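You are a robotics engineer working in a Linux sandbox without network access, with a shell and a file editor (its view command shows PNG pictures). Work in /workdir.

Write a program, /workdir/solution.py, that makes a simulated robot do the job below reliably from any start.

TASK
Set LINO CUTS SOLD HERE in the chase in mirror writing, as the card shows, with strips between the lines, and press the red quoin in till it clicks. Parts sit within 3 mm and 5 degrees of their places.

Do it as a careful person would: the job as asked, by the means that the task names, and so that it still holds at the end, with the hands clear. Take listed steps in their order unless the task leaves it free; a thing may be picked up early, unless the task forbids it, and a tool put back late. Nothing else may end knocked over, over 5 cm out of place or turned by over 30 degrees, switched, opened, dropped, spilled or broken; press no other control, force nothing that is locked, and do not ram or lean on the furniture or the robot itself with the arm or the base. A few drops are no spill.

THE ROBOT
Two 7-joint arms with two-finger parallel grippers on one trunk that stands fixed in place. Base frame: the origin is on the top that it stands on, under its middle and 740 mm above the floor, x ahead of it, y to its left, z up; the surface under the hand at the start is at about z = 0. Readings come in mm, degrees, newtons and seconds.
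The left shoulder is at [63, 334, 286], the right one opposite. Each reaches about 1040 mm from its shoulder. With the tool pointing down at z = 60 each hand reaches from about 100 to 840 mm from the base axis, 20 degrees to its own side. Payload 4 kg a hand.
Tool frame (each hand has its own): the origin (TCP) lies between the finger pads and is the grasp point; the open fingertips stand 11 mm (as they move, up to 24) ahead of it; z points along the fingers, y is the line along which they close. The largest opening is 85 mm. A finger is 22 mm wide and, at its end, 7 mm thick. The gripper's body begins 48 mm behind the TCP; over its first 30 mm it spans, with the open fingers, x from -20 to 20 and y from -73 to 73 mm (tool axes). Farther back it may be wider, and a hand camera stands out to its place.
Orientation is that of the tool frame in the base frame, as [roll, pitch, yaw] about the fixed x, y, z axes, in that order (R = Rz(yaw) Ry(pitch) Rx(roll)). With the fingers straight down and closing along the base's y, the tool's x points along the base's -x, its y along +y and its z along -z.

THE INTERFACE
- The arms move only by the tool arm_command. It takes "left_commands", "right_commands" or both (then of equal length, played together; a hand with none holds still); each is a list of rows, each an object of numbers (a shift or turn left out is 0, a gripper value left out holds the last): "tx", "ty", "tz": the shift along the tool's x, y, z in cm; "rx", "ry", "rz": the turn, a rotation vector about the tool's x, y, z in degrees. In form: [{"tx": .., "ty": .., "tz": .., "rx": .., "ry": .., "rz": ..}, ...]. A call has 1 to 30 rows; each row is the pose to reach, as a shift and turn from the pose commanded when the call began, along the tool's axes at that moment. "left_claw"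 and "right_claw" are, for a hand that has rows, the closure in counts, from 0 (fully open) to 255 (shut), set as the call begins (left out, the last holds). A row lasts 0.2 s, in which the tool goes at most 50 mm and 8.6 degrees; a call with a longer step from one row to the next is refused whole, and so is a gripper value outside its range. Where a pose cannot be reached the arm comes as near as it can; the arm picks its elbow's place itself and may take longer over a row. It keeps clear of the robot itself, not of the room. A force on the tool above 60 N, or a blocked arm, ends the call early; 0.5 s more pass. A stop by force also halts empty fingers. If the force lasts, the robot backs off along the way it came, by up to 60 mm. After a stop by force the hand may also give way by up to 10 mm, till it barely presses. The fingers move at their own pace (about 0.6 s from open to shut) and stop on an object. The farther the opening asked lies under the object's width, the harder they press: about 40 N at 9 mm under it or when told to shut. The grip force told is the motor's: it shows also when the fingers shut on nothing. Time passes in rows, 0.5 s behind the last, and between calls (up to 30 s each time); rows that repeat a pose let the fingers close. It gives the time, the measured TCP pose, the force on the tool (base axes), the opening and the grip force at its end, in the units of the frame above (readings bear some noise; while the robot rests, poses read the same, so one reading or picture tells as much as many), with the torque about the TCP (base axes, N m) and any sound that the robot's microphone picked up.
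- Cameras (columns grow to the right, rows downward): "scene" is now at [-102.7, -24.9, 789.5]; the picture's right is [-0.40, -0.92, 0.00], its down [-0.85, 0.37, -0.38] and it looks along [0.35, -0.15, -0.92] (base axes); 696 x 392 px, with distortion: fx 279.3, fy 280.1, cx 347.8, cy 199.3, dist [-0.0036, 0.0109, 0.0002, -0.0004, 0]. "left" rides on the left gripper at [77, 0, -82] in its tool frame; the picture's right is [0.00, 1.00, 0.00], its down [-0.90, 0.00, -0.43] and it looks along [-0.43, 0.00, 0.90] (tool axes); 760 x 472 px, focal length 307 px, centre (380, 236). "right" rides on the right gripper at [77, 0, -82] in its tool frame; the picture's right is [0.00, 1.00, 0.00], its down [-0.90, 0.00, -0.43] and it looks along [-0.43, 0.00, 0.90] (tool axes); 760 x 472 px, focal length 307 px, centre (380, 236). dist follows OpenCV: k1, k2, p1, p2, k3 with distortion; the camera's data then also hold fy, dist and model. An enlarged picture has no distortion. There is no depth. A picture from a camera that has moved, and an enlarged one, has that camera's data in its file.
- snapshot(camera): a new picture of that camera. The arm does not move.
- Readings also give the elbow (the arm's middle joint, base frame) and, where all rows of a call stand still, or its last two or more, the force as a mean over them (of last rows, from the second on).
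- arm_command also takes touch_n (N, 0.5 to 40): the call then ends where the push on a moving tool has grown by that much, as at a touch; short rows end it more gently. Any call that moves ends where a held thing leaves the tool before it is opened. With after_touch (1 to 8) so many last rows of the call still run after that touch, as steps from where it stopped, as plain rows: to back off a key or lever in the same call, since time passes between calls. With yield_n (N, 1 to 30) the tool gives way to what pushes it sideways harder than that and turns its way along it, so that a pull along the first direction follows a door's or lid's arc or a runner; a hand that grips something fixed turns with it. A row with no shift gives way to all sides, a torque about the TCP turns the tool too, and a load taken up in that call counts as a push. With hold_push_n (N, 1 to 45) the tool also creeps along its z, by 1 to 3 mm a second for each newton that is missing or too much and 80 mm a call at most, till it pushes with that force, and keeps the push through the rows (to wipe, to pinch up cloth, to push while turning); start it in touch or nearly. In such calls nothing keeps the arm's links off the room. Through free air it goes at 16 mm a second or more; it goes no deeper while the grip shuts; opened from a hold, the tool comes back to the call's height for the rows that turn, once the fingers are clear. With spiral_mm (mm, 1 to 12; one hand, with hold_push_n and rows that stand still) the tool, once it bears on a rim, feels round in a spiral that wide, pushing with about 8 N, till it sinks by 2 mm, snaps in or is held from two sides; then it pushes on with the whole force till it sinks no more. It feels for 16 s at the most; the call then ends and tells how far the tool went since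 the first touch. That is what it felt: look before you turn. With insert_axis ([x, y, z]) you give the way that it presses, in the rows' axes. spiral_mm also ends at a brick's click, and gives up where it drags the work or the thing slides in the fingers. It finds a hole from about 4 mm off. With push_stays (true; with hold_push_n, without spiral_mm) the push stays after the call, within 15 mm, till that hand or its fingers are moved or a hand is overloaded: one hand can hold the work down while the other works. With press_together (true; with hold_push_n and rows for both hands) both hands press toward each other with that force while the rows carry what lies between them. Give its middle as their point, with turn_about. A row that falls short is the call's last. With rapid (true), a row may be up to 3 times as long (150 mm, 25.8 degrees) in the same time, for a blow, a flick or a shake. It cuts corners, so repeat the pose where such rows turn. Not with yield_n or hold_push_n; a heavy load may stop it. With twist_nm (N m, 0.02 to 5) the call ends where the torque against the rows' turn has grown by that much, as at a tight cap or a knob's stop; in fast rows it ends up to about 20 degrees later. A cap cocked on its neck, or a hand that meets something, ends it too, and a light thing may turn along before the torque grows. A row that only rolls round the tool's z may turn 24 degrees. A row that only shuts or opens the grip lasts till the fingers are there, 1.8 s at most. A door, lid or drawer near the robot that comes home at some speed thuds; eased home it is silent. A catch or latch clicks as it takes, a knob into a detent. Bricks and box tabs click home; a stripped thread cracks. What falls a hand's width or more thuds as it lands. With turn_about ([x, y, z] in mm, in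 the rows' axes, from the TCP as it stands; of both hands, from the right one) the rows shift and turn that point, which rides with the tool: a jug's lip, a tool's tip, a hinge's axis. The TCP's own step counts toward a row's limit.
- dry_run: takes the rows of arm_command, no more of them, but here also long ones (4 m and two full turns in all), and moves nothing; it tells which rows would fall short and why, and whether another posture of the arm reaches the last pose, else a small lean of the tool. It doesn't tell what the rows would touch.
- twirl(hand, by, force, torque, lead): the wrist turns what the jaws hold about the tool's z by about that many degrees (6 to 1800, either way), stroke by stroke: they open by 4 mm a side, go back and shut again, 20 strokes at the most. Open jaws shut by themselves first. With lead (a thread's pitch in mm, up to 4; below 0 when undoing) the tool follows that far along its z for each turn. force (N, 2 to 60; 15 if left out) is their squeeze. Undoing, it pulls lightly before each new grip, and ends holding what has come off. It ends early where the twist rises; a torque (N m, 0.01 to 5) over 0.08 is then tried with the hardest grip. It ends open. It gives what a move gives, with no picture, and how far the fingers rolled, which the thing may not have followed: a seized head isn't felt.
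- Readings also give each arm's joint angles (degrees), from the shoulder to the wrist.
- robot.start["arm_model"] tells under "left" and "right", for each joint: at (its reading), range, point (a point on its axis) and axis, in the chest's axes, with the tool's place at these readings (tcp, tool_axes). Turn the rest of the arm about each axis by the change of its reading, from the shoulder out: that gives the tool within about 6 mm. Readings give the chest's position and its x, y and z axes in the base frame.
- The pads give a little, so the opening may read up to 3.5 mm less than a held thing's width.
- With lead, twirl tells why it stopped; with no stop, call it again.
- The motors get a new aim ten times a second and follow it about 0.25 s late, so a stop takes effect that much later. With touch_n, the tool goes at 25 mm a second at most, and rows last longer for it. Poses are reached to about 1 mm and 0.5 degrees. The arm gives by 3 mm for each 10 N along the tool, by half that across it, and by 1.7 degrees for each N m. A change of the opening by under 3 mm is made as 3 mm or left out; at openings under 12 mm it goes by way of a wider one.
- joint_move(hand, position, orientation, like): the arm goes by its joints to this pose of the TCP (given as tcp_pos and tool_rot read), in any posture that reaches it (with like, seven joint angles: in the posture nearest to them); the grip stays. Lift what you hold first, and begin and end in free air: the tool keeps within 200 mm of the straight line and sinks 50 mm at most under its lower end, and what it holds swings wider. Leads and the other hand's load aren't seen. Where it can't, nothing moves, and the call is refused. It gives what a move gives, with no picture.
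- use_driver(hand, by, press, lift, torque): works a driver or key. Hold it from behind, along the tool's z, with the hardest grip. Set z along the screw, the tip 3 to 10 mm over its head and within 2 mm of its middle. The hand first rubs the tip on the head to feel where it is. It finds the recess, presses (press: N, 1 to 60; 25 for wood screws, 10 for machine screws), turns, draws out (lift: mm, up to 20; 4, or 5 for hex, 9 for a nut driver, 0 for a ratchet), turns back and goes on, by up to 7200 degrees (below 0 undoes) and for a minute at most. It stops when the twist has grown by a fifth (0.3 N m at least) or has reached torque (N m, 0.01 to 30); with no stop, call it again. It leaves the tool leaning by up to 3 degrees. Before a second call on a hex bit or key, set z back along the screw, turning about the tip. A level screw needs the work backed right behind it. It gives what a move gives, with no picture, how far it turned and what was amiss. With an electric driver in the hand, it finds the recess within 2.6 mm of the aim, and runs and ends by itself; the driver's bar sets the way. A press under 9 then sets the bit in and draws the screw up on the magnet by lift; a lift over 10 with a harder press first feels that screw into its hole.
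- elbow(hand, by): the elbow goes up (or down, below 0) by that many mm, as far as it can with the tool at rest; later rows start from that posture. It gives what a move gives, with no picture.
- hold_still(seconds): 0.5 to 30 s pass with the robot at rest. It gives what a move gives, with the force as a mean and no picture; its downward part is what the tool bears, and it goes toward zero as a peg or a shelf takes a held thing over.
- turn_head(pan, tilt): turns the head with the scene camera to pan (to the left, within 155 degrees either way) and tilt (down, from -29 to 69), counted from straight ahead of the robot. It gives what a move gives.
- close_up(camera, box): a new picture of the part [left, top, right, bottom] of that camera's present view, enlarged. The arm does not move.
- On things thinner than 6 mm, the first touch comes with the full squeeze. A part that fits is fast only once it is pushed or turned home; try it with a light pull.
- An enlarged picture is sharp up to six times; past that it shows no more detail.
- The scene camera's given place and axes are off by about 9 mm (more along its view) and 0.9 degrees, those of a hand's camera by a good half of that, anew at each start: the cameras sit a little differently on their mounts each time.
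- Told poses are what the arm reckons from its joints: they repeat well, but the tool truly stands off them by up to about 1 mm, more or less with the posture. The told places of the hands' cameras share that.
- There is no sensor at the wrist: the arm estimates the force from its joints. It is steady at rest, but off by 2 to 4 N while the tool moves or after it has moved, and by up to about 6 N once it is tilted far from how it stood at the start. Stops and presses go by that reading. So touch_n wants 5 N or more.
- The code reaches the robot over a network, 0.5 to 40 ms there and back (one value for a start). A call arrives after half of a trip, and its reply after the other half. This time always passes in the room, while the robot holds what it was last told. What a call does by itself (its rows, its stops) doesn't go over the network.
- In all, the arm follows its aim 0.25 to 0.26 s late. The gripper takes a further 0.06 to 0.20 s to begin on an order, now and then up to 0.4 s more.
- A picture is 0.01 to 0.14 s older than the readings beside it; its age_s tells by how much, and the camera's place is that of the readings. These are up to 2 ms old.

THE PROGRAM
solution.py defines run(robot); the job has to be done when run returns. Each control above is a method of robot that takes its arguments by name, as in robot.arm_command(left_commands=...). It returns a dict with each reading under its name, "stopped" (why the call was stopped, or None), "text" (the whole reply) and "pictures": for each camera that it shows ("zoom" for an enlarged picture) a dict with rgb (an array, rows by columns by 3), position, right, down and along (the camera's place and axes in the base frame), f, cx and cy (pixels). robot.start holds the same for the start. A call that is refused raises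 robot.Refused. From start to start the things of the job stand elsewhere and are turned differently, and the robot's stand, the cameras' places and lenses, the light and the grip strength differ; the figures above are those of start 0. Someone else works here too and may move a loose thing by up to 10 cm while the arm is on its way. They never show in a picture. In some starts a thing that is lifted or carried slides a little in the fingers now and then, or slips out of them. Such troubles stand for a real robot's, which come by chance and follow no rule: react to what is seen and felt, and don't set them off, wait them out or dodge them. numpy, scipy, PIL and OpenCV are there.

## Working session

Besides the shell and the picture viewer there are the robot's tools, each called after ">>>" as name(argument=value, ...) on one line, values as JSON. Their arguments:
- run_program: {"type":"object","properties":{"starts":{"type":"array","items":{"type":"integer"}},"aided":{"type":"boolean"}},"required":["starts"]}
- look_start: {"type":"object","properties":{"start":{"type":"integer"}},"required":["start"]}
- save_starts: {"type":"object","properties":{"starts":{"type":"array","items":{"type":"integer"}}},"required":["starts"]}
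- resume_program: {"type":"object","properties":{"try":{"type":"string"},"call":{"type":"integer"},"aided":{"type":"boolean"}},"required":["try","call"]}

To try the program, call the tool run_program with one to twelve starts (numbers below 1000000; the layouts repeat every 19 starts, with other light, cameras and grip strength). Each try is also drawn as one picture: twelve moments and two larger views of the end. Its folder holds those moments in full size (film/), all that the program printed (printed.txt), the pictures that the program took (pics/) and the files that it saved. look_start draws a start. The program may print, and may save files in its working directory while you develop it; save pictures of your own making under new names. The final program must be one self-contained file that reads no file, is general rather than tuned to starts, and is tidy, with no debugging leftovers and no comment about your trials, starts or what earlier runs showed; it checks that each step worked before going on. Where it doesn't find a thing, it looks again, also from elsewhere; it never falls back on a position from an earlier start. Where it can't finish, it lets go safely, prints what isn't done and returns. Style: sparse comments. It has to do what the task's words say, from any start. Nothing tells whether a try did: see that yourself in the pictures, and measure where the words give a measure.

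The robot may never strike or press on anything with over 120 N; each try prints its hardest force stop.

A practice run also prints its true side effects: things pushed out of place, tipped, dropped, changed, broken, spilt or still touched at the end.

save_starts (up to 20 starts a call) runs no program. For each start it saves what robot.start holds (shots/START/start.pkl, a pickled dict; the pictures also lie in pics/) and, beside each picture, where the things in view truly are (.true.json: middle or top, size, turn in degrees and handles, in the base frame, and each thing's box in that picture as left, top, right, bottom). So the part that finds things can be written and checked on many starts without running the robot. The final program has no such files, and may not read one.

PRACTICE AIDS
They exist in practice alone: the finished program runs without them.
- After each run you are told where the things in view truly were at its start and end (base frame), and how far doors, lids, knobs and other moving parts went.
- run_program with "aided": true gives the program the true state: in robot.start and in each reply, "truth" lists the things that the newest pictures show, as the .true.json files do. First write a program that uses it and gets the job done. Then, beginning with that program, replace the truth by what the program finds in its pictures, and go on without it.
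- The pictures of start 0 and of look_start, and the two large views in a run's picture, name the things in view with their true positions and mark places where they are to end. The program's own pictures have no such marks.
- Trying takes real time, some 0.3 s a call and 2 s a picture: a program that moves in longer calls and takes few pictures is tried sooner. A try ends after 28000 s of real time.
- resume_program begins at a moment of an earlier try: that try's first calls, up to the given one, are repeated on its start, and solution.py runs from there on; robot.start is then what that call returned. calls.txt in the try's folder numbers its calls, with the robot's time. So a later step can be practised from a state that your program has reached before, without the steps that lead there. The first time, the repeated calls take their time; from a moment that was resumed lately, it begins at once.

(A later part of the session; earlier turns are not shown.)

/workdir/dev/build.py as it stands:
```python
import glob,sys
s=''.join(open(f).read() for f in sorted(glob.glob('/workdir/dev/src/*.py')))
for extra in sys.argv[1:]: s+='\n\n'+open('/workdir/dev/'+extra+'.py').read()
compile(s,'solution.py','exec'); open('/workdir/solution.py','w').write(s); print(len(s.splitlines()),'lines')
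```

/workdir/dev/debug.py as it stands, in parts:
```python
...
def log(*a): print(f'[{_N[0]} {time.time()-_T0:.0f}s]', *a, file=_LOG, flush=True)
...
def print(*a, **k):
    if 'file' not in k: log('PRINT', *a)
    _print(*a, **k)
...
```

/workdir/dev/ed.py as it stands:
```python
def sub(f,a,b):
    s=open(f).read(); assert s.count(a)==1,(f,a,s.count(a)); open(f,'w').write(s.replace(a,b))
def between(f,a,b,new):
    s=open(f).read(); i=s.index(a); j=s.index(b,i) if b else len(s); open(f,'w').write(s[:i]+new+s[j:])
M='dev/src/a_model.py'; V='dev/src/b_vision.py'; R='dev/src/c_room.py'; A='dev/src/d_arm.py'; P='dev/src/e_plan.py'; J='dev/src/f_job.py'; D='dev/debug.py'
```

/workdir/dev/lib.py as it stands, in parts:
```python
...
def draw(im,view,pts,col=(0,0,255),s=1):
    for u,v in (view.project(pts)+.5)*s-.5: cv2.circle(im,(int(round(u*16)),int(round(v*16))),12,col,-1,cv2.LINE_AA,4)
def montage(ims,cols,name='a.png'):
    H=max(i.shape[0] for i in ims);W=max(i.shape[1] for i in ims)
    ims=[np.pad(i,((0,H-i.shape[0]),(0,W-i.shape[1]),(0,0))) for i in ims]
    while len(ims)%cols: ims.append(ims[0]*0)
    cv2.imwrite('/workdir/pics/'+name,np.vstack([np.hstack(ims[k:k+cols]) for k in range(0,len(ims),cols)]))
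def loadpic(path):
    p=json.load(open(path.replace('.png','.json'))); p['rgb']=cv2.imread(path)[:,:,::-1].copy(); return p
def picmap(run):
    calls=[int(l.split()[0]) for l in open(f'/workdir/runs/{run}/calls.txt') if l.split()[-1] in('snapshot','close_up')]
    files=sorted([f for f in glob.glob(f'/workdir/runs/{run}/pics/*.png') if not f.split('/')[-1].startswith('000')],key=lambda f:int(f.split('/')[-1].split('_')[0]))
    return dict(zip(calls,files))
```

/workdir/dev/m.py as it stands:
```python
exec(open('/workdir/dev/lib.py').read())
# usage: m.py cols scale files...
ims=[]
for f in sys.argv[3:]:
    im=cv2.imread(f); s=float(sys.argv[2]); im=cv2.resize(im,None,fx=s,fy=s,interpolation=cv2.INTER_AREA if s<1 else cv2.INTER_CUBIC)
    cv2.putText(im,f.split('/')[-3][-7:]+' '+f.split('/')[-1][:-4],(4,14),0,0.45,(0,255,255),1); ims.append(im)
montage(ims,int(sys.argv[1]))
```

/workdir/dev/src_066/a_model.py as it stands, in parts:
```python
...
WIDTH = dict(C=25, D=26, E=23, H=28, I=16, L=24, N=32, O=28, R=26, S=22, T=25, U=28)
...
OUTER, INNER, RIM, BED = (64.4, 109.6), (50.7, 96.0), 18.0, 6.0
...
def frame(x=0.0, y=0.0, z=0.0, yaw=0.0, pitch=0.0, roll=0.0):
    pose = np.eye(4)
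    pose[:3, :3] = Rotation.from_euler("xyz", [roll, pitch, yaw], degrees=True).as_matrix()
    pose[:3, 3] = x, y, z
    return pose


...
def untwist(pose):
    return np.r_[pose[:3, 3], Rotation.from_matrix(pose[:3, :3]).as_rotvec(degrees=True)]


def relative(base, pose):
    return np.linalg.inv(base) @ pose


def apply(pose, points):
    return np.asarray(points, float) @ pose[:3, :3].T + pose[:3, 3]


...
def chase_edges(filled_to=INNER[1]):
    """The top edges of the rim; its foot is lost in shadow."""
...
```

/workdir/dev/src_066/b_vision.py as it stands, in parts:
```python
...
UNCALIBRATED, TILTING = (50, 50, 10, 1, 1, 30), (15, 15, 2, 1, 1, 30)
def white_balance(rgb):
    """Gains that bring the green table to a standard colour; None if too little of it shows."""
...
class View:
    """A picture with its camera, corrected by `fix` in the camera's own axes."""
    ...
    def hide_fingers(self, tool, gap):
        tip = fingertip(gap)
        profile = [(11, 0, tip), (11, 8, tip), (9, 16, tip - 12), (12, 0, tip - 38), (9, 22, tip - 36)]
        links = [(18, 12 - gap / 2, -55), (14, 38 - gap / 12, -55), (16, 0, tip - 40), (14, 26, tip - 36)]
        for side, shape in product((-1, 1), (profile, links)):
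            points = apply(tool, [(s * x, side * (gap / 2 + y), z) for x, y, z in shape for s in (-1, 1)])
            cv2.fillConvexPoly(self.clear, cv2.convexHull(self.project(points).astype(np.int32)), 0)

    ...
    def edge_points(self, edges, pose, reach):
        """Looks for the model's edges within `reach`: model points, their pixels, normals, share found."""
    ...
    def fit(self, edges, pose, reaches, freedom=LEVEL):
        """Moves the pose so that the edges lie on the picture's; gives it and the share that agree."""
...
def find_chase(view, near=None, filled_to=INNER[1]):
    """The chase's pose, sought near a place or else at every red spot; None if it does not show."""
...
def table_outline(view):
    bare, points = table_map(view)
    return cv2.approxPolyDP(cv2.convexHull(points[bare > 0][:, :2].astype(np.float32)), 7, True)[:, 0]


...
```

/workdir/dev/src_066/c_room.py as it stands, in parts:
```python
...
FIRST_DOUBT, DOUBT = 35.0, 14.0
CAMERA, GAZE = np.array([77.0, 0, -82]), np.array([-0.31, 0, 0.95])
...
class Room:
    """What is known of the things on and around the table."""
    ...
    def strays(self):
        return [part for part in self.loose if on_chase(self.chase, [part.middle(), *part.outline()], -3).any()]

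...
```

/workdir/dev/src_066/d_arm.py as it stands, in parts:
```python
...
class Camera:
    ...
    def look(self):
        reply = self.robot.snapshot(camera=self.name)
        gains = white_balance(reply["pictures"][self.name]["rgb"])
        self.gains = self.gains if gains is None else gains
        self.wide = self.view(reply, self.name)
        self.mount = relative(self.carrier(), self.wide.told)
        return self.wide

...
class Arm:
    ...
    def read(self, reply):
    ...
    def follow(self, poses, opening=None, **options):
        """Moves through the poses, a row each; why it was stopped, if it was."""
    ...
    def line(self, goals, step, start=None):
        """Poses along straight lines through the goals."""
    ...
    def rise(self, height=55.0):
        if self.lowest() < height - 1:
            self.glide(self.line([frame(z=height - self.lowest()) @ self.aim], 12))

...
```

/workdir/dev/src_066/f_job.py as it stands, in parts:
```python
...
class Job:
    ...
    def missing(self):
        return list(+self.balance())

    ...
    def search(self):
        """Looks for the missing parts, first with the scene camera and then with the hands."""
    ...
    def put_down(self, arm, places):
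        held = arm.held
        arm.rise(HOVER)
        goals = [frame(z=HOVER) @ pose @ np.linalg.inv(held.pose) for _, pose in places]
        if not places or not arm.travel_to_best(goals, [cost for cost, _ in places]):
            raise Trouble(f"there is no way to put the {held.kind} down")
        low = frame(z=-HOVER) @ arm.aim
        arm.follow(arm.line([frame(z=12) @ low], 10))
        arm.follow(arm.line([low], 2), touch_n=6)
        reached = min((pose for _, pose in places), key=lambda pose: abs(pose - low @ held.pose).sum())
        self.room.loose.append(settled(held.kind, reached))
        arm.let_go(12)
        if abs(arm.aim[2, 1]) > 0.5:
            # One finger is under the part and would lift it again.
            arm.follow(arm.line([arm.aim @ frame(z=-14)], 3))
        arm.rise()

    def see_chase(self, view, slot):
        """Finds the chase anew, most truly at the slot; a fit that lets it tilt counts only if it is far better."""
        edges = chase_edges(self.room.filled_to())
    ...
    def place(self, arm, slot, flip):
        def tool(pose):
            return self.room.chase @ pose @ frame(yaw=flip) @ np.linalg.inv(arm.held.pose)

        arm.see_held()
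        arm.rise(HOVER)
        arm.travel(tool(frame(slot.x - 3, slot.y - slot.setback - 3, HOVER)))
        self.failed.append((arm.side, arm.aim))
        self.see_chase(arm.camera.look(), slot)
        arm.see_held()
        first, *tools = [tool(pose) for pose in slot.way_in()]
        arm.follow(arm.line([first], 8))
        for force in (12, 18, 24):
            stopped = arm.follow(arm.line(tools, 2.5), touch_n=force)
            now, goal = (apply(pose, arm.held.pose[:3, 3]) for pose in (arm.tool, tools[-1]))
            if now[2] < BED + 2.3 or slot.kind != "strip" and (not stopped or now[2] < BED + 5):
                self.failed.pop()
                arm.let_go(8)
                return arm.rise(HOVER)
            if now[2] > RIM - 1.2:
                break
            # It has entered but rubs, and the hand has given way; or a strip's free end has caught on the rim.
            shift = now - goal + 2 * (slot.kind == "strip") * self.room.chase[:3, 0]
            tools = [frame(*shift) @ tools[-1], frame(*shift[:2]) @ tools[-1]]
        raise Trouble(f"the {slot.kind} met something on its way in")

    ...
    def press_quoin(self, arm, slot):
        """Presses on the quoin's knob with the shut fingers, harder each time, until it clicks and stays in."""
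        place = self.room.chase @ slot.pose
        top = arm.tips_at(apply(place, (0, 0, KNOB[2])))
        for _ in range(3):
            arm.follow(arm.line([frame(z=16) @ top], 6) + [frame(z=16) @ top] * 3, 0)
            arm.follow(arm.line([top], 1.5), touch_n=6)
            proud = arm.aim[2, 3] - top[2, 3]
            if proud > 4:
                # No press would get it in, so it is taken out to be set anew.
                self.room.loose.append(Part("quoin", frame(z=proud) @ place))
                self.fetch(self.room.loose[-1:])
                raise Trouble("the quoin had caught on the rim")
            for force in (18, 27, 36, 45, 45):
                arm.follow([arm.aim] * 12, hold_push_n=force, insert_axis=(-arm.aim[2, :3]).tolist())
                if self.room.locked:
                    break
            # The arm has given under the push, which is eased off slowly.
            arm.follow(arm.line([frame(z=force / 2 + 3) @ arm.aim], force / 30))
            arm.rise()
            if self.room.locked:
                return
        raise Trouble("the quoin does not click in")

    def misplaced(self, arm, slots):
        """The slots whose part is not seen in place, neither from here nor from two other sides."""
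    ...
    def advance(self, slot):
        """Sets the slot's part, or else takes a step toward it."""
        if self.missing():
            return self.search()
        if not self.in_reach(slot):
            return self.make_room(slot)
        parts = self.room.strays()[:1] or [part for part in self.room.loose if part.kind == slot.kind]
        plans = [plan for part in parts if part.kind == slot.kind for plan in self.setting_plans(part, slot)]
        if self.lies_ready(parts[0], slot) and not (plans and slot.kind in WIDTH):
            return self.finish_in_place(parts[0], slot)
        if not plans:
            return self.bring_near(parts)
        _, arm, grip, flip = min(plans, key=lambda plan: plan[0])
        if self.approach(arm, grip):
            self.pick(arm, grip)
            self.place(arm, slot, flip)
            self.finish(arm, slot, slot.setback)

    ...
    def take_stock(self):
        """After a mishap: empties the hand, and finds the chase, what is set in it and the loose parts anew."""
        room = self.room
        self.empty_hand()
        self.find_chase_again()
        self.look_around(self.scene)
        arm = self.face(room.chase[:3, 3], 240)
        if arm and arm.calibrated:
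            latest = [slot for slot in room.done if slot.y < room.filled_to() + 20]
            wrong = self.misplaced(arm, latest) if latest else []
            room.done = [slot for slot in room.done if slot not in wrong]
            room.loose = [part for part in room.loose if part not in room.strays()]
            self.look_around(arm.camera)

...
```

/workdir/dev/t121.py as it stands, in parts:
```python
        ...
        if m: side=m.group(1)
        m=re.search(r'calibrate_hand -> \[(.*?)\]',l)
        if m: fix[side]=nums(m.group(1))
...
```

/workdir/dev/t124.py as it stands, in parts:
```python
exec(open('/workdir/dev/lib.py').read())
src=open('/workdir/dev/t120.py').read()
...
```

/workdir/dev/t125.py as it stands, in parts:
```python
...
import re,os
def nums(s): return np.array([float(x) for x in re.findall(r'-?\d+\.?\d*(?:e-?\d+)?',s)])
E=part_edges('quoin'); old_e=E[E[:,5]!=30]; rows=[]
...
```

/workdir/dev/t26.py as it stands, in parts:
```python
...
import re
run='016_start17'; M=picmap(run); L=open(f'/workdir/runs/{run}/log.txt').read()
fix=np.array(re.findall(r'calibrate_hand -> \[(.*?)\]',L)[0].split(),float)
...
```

View /workdir/pics/a.png

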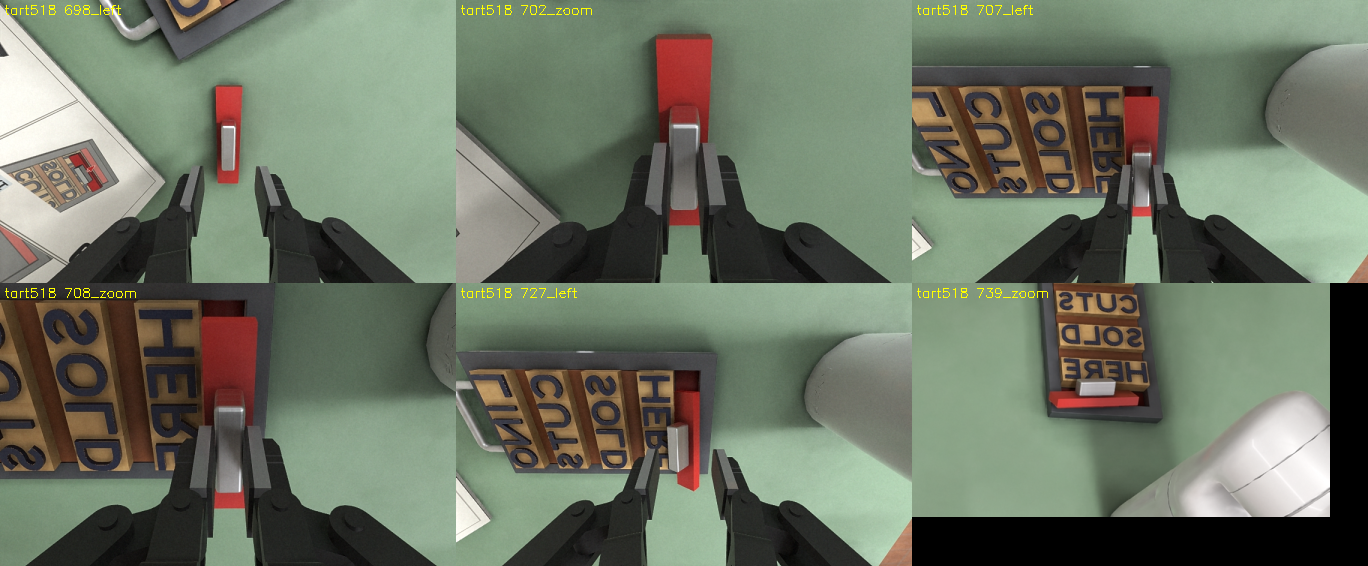

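```bash
cd /workdir && grep -A14 -h "place quoin" runs/0[456]*/log.txt | grep -c "'touch_n': 18"; grep -A14 -h "place quoin" runs/0[45]*/log.txt runs/061*/log.txt | grep "'touch_n': 12" | grep -c stopped; grep -h "not where it was" runs/05*/printed.txt runs/06[0-3]*/printed.txt | wc -l; sed -n '/^\[684/,/^\[691/p' runs/066_start518/log.txt | cut -c1-170; grep "calibrate_hand" runs/066_start518/log.txt | cut -c1-150
cat > dev/t126.py <<'EOF'
exec(open('/workdir/dev/lib.py').read())
import re
def nums(s): return np.array([float(x) for x in re.findall(r'-?\d+\.?\d*(?:e-?\d+)?',s)])
run='066_start518'; pm=picmap(run); L=open(f'runs/{run}/log.txt').read()
fix=[nums(x) for x in re.findall(r'calibrate_hand -> \[(.*?)\]',L)][0]
p=loadpic(pm[686]); print(pm[686]); v=View(p,fix,white_balance(p['rgb']),Room())
m=frame(*CAMERA); m[:3,:3]=np.array([(0,1,0),(-0.903,0,-0.429),(-0.429,0,0.903)]).T
v.hide_fingers(v.told@np.linalg.inv(m),85)
ch=frame(230.2,-306.5,0,-94.2)@frame(y=84); e=chase_edges(-72)
roughs=v.fit(e,ch,(6,3)),v.fit(e,ch,(6,4,3),TILTING)
for r,_ in roughs:
    c,s=v.fit(e,r,(2,1.2),(5,5,.3,.3,.3,3)); ends,_,_,vis=v.edge_points(e[e[:,3]!=0],c,1.2); print(untwist(relative(ch,c)),s,len(ends),vis.sum())
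c2=find_chase(v,ch,-72); print(None if c2 is None else untwist(relative(ch,c2)))
im=p['rgb'][:,:,::-1].copy(); draw(im,v,apply(c,np.c_[e[:,:2],[18]*len(e)]),(0,255,255)); montage([im],1)
EOF
python3 dev/t126.py
```

```text
3
3
2
[684 1441s] identify_stray quoin [ 221.5 -326.5   12. ]
[684 1441s]   SET quoin [ 0.  0. -0.] 0 
[684 1441s] identify_stray -> quoin [ 230.2 -306.5    6.   -94.2] slant 0.0
[684 1441s] look_around -> 1 quoin(230,-306,-94,z6,s0) unclear []
[685 1444s]     r 16 {'right_claw': 1} [311.8, -313.2, 146.3] [-179.7, 0.0, 15.0] F [1.5, 2.6, 0.3] gap 84.8 q [-11   9 -16 133   4  38   8] 
[686 1445s] PRINT Trying again: the chase is not where it was.
[686 1445s] take_stock 
[686 1445s] empty_hand 
[687 1448s]     r 16  [163.6, -716.3, 380.1] [180.0, 0.1, 15.0] F [1.0, 2.6, 0.2] gap 84.8 q [-57  12  23  80  -4  89  95] 
[688 1449s] look_around scene
[689 1451s] look_around -> 1 quoin(230,-306,-94,z6,s0) unclear []
[690 1454s]     r 16 {'right_claw': 1} [311.4, -312.8, 146.1] [179.9, 0.1, 15.1] F [-1.0, 1.8, -0.2] gap 84.8 q [-12   9 -17 133   4  38   6] 
[691 1455s] PRINT Trying again: the chase is not where it was.
[12 30s] calibrate_hand left
[24 52s] calibrate_hand -> [-1.67 -0.97  2.03 -0.45  0.15 -0.09] [ 309.7 -311.3    0.   -93.8] True
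[24 52s] calibrate_hand right
[39 77s] calibrate_hand -> [ 3.17 -0.14 -1.54  0.08  0.23  0.43] [ 310.3 -311.3    0.   -93.8] True
/workdir/runs/066_start518/pics/741_right.png
[-4.25 -3.88 -0.1   0.13  0.04  0.72] 0.45414847161572053 26 62
[-4.91 -6.3  -3.34 -0.45  0.38  0.87] 0.8755364806866953 39 65
[-5.22 -5.12  0.    0.    0.    0.87]
```

View /workdir/pics/a.png

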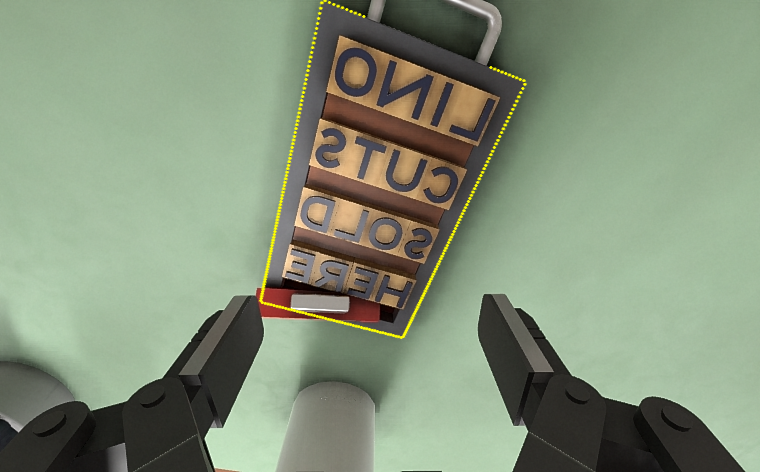

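```bash
cd /workdir && for f in $(grep -l "place quoin" runs/0[45]*/log.txt runs/061*/log.txt); do grep -A14 "place quoin" $f | grep -B1 -A2 "'touch_n': 18" | sed 's/ q \[[^]]*\] / /; s/stopped in row \([0-9]*\).*/STOP \1/' | cut -c1-140; done; python3 - <<'EOF'
import glob,re,numpy as np
z=[]
for f in glob.glob('/workdir/runs/05*/log.txt')+glob.glob('/workdir/runs/06[01]*/log.txt'):
    L=open(f).read().splitlines()
    for i,l in enumerate(L):
        if 'place quoin' in l:
            t=[k for k in L[i:i+22] if "'touch_n': 12" in k and re.search(r' 1[5-9] ',k)]
            if t: z.append(float(t[-1].split('}')[1].split(']')[0].split(',')[2]))
print(len(z),np.percentile(z,[0,5,50,95,99,100]))
exec(open('/workdir/dev/ed.py').read())
sub(J,'''            stopped = arm.follow(arm.line(tools, 2.5), touch_n=force)
''','''            arm.follow(arm.line(tools, 2.5), touch_n=force)
''')
sub(J,'''            if now[2] < BED + 2.3 or slot.kind != "strip" and (not stopped or now[2] < BED + 5):
''','''            if now[2] - goal[2] < (5 if slot.kind in WIDTH else 2.3):
''')
sub(J,'''        for _ in range(3):
            arm.follow(arm.line([frame(z=16) @ top], 6) + [frame(z=16) @ top] * 3, 0)
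''','''        arm.rise()
        for _ in range(3):
            arm.follow(arm.line([frame(z=18) @ top], 6) + [frame(z=18) @ top] * 3, 0)
''')
sub(J,'''        if self.missing():
            return self.search()
''','''        if self.missing() and not self.room.strays():
            return self.search()
''')
sub(J,'''            wrong = self.misplaced(arm, latest) if latest else []
            room.done = [slot for slot in room.done if slot not in wrong]
''','''            # A part that lies across the chase may hide its edges, and has to be found all the same.
            with suppress(Trouble):
                wrong = self.misplaced(arm, latest) if latest else []
                room.done = [slot for slot in room.done if slot not in wrong]
''')
EOF
sed -n '/^\[794/,$p' runs/066_start514/log.txt | grep -c . ; grep -n "calibrate_hand ->\|get_bearings ->" runs/066_start51[48]/log.txt | cut -c1-260; grep "SET\|PRINT" runs/066_start514/log.txt | tail -4
```

```text
[552 822s]     r 17 {'touch_n': 12} [422.3, 98.0, 63.5] [179.9, 0.4, -89.2] F [-0.3, 1.1, -0.1] gap 12.0 {'stopped': "STOP 17
[553 826s]     r 6 {'touch_n': 18} [422.3, 98.0, 57.5] [-180.0, -0.4, -89.8] F [-2.2, 0.3, 1.2] gap 12.0 
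[554 827s]     r 3 {'right_claw': 196} [422.6, 98.6, 58.1] [-180.0, -0.4, -89.9] F [-0.7, 0.1, 0.6] gap 19.2 
[555 828s]     r 2  [423.0, 98.8, 67.3] [-179.9, -0.3, -89.8] F [0.6, -0.8, -2.4] gap 19.2 
[641 1253s]     l 17 {'touch_n': 12} [226.0, -306.5, 62.5] [179.9, -0.1, -93.9] F [0.0, 1.5, -0.8] gap 12.0 {'stopped': "STOP 17
[642 1257s]     l 6 {'touch_n': 18} [226.1, -306.8, 62.1] [179.8, -0.6, -93.5] F [0.0, 8.7, 6.2] gap 12.0 
[643 1259s]     l 3 {'left_claw': 196} [225.7, -306.8, 61.8] [179.8, -0.6, -93.5] F [1.1, 0.8, -1.3] gap 20.0 
[644 1260s]     l 2  [225.8, -307.3, 65.3] [179.8, -0.5, -93.5] F [1.0, 0.1, -1.7] gap 20.0 
[752 1345s]     l 17 {'touch_n': 12} [240.3, -154.5, 63.4] [179.9, -0.6, -90.0] F [-4.2, 0.1, 0.8] gap 12.1 {'stopped': "STOP 17
[753 1351s]     l 6 {'touch_n': 18} [239.9, -154.1, 62.6] [179.9, -0.5, -90.5] F [-5.0, 6.2, 10.2] gap 12.1 
[754 1353s]     l 3 {'left_claw': 195} [239.9, -153.8, 62.2] [179.9, -0.5, -90.5] F [-3.5, 0.1, 0.8] gap 20.0 
[755 1354s]     l 2  [239.8, -155.0, 65.8] [179.9, -0.5, -90.5] F [-3.9, -0.1, 0.6] gap 20.0 
45 [55.7   56.6   57.3   61.54  62.828 63.4  ]
670
runs/066_start514/log.txt:21:[29 57s] calibrate_hand -> [-2.95  1.31 20.08 -0.76 -0.05 -0.06] [339.7  95.4   0.   90.7] True
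runs/066_start514/log.txt:37:[48 86s] calibrate_hand -> [ 4.07 -5.05 -1.55 -1.1  -0.43 -0.38] [339.5  96.4   0.   90.9] True
runs/066_start514/log.txt:43:[54 98s] get_bearings -> scene [-2.74 -0.15 -0.87 -0.96 -0.28  0.49] boards {'card': array([ 490., -239.,    0.,  -91.]), 'sheet': array([512. , 209. ,   0. , -96.5])} wall [755.   0.   0. -90.]
runs/066_start518/log.txt:15:[24 52s] calibrate_hand -> [-1.67 -0.97  2.03 -0.45  0.15 -0.09] [ 309.7 -311.3    0.   -93.8] True
runs/066_start518/log.txt:27:[39 77s] calibrate_hand -> [ 3.17 -0.14 -1.54  0.08  0.23  0.43] [ 310.3 -311.3    0.   -93.8] True
runs/066_start518/log.txt:32:[44 87s] get_bearings -> scene [-11.11  -0.3  -16.16  -0.54   0.5   -0.02] boards {'card': array([ 494. , -639. ,    0. ,  -90.5]), 'sheet': array([ 519. , -370. ,    0. ,  -88.5])} wall [755.   0.   0. -90.]
[1019 1991s]   SET H [-0.24 -1.05 -0.51] 0.99 
[1019 1991s]   SET E [-0.35 -0.86 -0.43] 1.0 
[1019 1991s]   SET R [-0.48 -1.37 -0.7 ] 0.94 
[1333 2443s] PRINT Not done: no E was found. Not in place: E, quoin.
```

```bash
cd /workdir && python3 - <<'EOF'
exec(open('/workdir/dev/ed.py').read())
sub(J,'''(5 if slot.kind in WIDTH else 2.3):''','''(2.3 if slot.kind == "strip" else 5.5):''')
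EOF
cat > dev/res51x.py <<'EOF'
def _bearings(self):
    r = self.room
    if self.left.tool is not None and _WHICH == 514:
        self.left.camera.fix = np.array([-2.95, 1.31, 20.08, -0.76, -0.05, -0.06]); self.right.camera.fix = np.array([4.07, -5.05, -1.55, -1.1, -0.43, -0.38])
        self.scene.fix = np.array([-2.74, -0.15, -0.87, -0.96, -0.28, 0.49])
        r.chase = frame(339.5, 96.4, 0, 90.9); r.boards = dict(card=frame(490, -239, 0, -91), sheet=frame(512, 209, 0, -96.5))
    else:
        self.left.camera.fix = np.array([-1.67, -0.97, 2.03, -0.45, 0.15, -0.09]); self.right.camera.fix = np.array([3.17, -0.14, -1.54, 0.08, 0.23, 0.43])
        self.scene.fix = np.array([-11.11, -0.3, -16.16, -0.54, 0.5, -0.02])
        r.chase = frame(310.3, -311.3, 0, -93.8); r.boards = dict(card=frame(494, -639, 0, -90.5), sheet=frame(519, -370, 0, -88.5))
    self.left.calibrated = self.right.calibrated = True; r.wall = frame(755, 0, 0, -90)
    r.done = self.slots[:19]; r.doubt = DOUBT; r.outline = table_outline(self.scene.look())
    for a in self.arms: a.parked = True
    self.take_stock()
Job.get_bearings = _bearings
EOF
echo "_WHICH = 514" > dev/w514.py; echo "_WHICH = 518" > dev/w518.py; python3 dev/build.py debug res51x w514; sed -n '795,798p' runs/066_start514/calls.txt; sed -n '679,683p' runs/066_start518/calls.txt
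```

```text
2254 lines
795 1414.7 s arm_command
796 1417.3 s arm_command
797 1417.3 s snapshot
798 1417.8 s snapshot
679 1325.1 s arm_command
680 1328.6 s arm_command
681 1331.9 s arm_command
682 1332.0 s snapshot
683 1332.3 s snapshot
```

>>> resume_program(try="066_start514", call=796)

```text
start 514: the program ran to its end; ended at 1895 s after 227 calls; force stops 0; side effects: none; picture: runs/067_start514/film.png
truly, at the start (base frame, mm): type chase middle [323.0, 96.0, 9.0], turned 91.0 degrees; letter l block middle [227.0, 324.0, 12.0], turned 35.0 degrees; letter i block middle [433.0, -51.0, 12.0], turned -5.0 degrees; letter n block middle [425.0, 336.0, 12.0], turned 13.0 degrees; letter o block middle [212.0, -244.0, 12.0], turned 71.0 degrees; spacing strip middle [347.0, 273.0, 6.0], turned -112.0 degrees; letter c block middle [65.0, 203.0, 12.0], turned 103.0 degrees; letter u block middle [425.0, 419.0, 12.0], turned 140.0 degrees; letter t block middle [160.0, 127.0, 12.0], turned -85.0 degrees; letter s block middle [148.0, 226.0, 12.0], turned 73.0 degrees; spacing strip middle [355.0, 432.0, 6.0], turned -75.0 degrees; letter s block middle [197.0, -3.0, 12.0], turned -165.0 degrees; letter o block middle [145.0, -20.0, 12.0], turned -158.0 degrees; letter l block middle [458.0, -120.0, 12.0], turned -24.0 degrees; letter d block middle [435.0, -210.0, 12.0], turned -37.0 degrees; spacing strip middle [335.0, -63.0, 6.0], turned -100.0 degrees
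truly, at the end (base frame, mm): type chase middle [323.0, 96.0, 9.0], turned 91.0 degrees; letter l block middle [258.0, 133.0, 18.0], turned 91.0 degrees; letter i block middle [258.0, 113.0, 18.0], turned -89.0 degrees; letter n block middle [258.0, 89.0, 18.0], turned 91.0 degrees; letter o block middle [259.0, 59.0, 18.0], turned 91.0 degrees; spacing strip middle [327.0, 96.0, 12.0], turned -89.0 degrees; letter c block middle [304.0, 133.0, 18.0], turned 91.0 degrees; letter u block middle [304.0, 107.0, 18.0], turned 91.0 degrees; letter t block middle [305.0, 80.0, 18.0], turned 91.0 degrees; letter s block middle [305.0, 57.0, 18.0], turned 91.0 degrees; spacing strip middle [373.0, 97.0, 12.0], turned -89.0 degrees; letter s block middle [350.0, 136.0, 18.0], turned -89.0 degrees; letter o block middle [350.0, 111.0, 18.0], turned -89.0 degrees; letter l block middle [351.0, 84.0, 18.0], turned 91.0 degrees; letter d block middle [351.0, 59.0, 18.0], turned 91.0 degrees; spacing strip middle [281.0, 95.0, 12.0], turned -89.0 degrees
Trying again: the quoin slipped out of the fingers.
Done: the lines are set and the quoin has clicked in.
calls 227, 1572 s
```

```bash
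cd /workdir && python3 dev/build.py debug res51x w518
```

```text
2254 lines
```

>>> resume_program(try="066_start518", call=681)

```text
start 518: the program ran to its end; ended at 1901 s after 264 calls; force stops 0; side effects: none; picture: runs/068_start518/film.png
truly, at the start (base frame, mm): type chase middle [326.0, -312.0, 9.0], turned -94.0 degrees; letter l block middle [245.0, -458.0, 12.0], turned 52.0 degrees; letter n block middle [257.0, -3.0, 12.0], turned 76.0 degrees; letter o block middle [449.0, -457.0, 12.0], turned -44.0 degrees; spacing strip middle [412.0, -139.0, 6.0], turned 52.0 degrees; letter c block middle [115.0, -32.0, 12.0], turned -60.0 degrees; letter u block middle [251.0, -176.0, 12.0], turned 84.0 degrees; letter t block middle [227.0, -700.0, 12.0], turned -144.0 degrees; letter s block middle [241.0, 70.0, 12.0], turned -89.0 degrees; spacing strip middle [399.0, 43.0, 6.0], turned 132.0 degrees; letter s block middle [347.0, -40.0, 12.0], turned 68.0 degrees; letter o block middle [439.0, -513.0, 12.0], turned 58.0 degrees; letter l block middle [466.0, -587.0, 12.0], turned 79.0 degrees; spacing strip middle [379.0, -451.0, 6.0], turned -85.0 degrees; letter h block middle [315.0, -427.0, 12.0], turned 3.0 degrees; letter e block middle [356.0, -680.0, 12.0], turned 130.0 degrees
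truly, at the end (base frame, mm): type chase middle [326.0, -313.0, 9.0], turned -94.0 degrees; letter l block middle [388.0, -355.0, 18.0], turned -94.0 degrees; letter i block middle [389.0, -335.0, 18.0], turned -94.0 degrees; letter n block middle [391.0, -311.0, 18.0], turned -94.0 degrees; letter o block middle [298.0, -325.0, 18.0], turned 86.0 degrees; spacing strip middle [322.0, -313.0, 12.0], turned -94.0 degrees; letter c block middle [342.0, -352.0, 18.0], turned -94.0 degrees; letter u block middle [344.0, -325.0, 18.0], turned -94.0 degrees; letter t block middle [346.0, -299.0, 18.0], turned -94.0 degrees; letter s block middle [296.0, -350.0, 18.0], turned 86.0 degrees; spacing strip middle [368.0, -316.0, 12.0], turned -94.0 degrees; letter s block middle [347.0, -275.0, 18.0], turned -94.0 degrees; letter o block middle [393.0, -281.0, 18.0], turned -94.0 degrees; letter l block middle [299.0, -299.0, 18.0], turned -94.0 degrees; letter d block middle [301.0, -274.0, 18.0], turned -94.0 degrees; spacing strip middle [276.0, -309.0, 12.0], turned 86.0 degrees
Trying again: the fingers did not close squarely on the quoin.
Trying again: the fingers did not close squarely on the quoin.
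Trying again: the fingers did not close squarely on the quoin.
Trying again: the fingers did not close squarely on the quoin.
Trying again: the fingers did not close squarely on the quoin.
Trying again: the quoin slipped in the fingers.
Done: the lines are set and the quoin has clicked in.
calls 264, 1597 s
```

```bash
cd /workdir && python3 dev/build.py && cp -r dev/src dev/src_069 && awk 'length>120' solution.py | wc -l && diff runs/063_start528/solution.py solution.py; python3 dev/m.py 2 0.8 $(for r in 067_start514 068_start518; do ls runs/$r/pics/*_left.png runs/$r/pics/*_right.png | sort -t/ -k4 -n | tail -1; done); grep "approach ->\|survey ->\|PRINT\|put_down ->" runs/068_start518/log.txt | cut -c1-140
```

```text
2162 lines
0
221c221,222
< INTO_WOOD, OFF_WOOD, OFF_RED = (1, -0.2, -0.8, 1.8), (-1, 0.8, 0.2, 1.8), (-1, 1.2, 0, 1.5)
---
> INTO_WOOD, OFF_WOOD = (1, -0.2, -0.8, 1.8), (-1, 0.8, 0.2, 1.8)
> INTO_RED, OFF_RED = (1, -1.2, 0, 1.5), (-1, 1.2, 0, 1.5)
259,260c260,267
<     return np.vstack([edge(points[keep], normals[keep], CHAMFER * (kind == "quoin"), z, OFF_RED),
<                       edge(points[ends], normals[ends], z, np.nan, DARKER)])
---
>     edges = [edge(points[keep], normals[keep], CHAMFER * (kind == "quoin"), z, OFF_RED),
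>              edge(points[ends], normals[ends], z, np.nan, DARKER)]
>     if kind == "quoin":
>         # The knob is rounded, so its far end shows a little short.
>         points, normals = rectangle(KNOB[0] / 2 - 0.7, KNOB[1] / 2, 0.6)
>         ends = normals[:, 0] != 0
>         edges.append(edge(points[ends], normals[ends], np.nan, KNOB[2], INTO_RED))
>     return np.vstack(edges)
1963c1970
<             stopped = arm.follow(arm.line(tools, 2.5), touch_n=force)
---
>             arm.follow(arm.line(tools, 2.5), touch_n=force)
1965c1972
<             if now[2] < BED + 2.3 or slot.kind != "strip" and (not stopped or now[2] < BED + 5):
---
>             if now[2] - goal[2] < (2.3 if slot.kind == "strip" else 5.5):
1990c1997,1999
<         top = arm.tips_at(apply(self.room.chase @ slot.pose, (0, 0, KNOB[2])))
---
>         place = self.room.chase @ slot.pose
>         top = arm.tips_at(apply(place, (0, 0, KNOB[2])))
>         arm.rise()
1992c2001
<             arm.follow(arm.line([frame(z=16) @ top], 6) + [frame(z=16) @ top] * 3, 0)
---
>             arm.follow(arm.line([frame(z=18) @ top], 6) + [frame(z=18) @ top] * 3, 0)
1993a2003,2008
>             proud = arm.aim[2, 3] - top[2, 3]
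>             if proud > 4:
>                 # No press would get it in, so it is taken out to be set anew.
>                 self.room.loose.append(Part("quoin", frame(z=proud) @ place))
>                 self.fetch(self.room.loose[-1:])
>                 raise Trouble("the quoin had caught on the rim")
2051c2066
<         if self.missing():
---
>         if self.missing() and not self.room.strays():
2087,2088c2102,2105
<             wrong = self.misplaced(arm, latest) if latest else []
<             room.done = [slot for slot in room.done if slot not in wrong]
---
>             # A part that lies across the chase may hide its edges, and has to be found all the same.
>             with suppress(Trouble):
>                 wrong = self.misplaced(arm, latest) if latest else []
>                 room.done = [slot for slot in room.done if slot not in wrong]
[26 1121s] approach -> True [ 226.  -307.4   13.3  -93.8] slant 0.0
[30 1130s] PRINT Trying again: the fingers did not close squarely on the quoin.
[60 1189s] approach -> True [ 225.9 -306.3   13.4  -93.8] slant 0.0
[64 1196s] PRINT Trying again: the fingers did not close squarely on the quoin.
[94 1256s] approach -> True [ 226.1 -307.7   13.8  -93.8] slant 0.0
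[98 1264s] PRINT Trying again: the fingers did not close squarely on the quoin.
[128 1325s] approach -> True [ 225.8 -307.8   13.6  -93.8] slant 0.0
[132 1332s] PRINT Trying again: the fingers did not close squarely on the quoin.
[162 1390s] approach -> True [ 226.1 -307.6   13.6  -93.8] slant 0.0
[166 1398s] PRINT Trying again: the fingers did not close squarely on the quoin.
[199 1457s] approach -> True [ 226.  -306.1   13.5  -93.9] slant 0.0
[203 1465s] PRINT Trying again: the quoin slipped in the fingers.
[215 1484s] put_down -> [ 225. -150.    0.  150.] slant 0
[233 1513s] approach -> True [ 244.  -161.4    0.   148.1] slant 0.0
[264 1597s] PRINT Done: the lines are set and the quoin has clicked in.
```

View /workdir/pics/a.png

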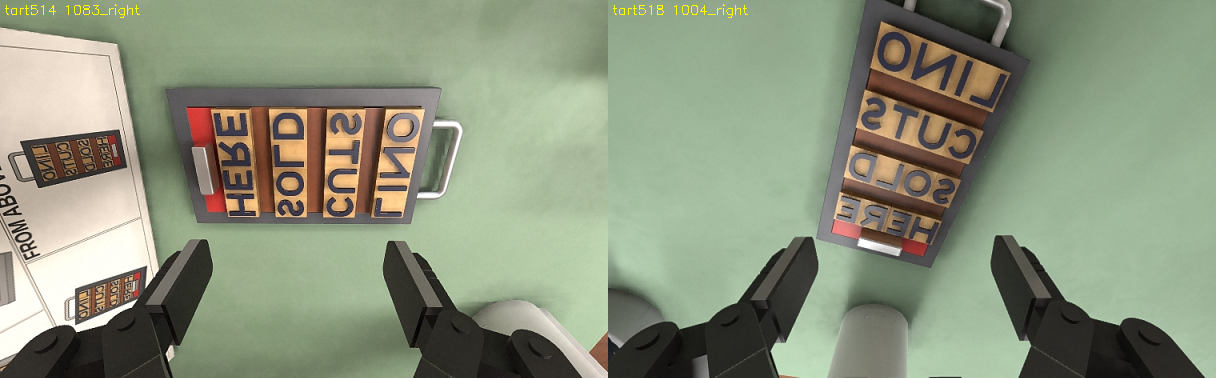

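```bash
cd /workdir && cp solution.py /tmp/sol_before.py && python3 dev/build.py && cmp solution.py /tmp/sol_before.py && wc -l solution.py && grep -n -i -E "debug|truth|open\(|pickle|imwrite|askew|start [0-9]" solution.py | head -20; ls
```

```text
2162 lines
2162 solution.py
319:LEVEL, ASKEW, GRIPPED = (15, 15, 0, 0, 0, 30), (15, 15, 12, 20, 20, 30), (5, 1.5, 0, 0, 0, 5)
551:    """The part of one of these kinds that stands face up at a spot, or None; on the chase it may be askew."""
564:    fits += [fit_part(view, kind, pose, (4, *reaches), ASKEW) for pose in poses if floor]
dev
pics
runs
shots
solution.py
start0
```

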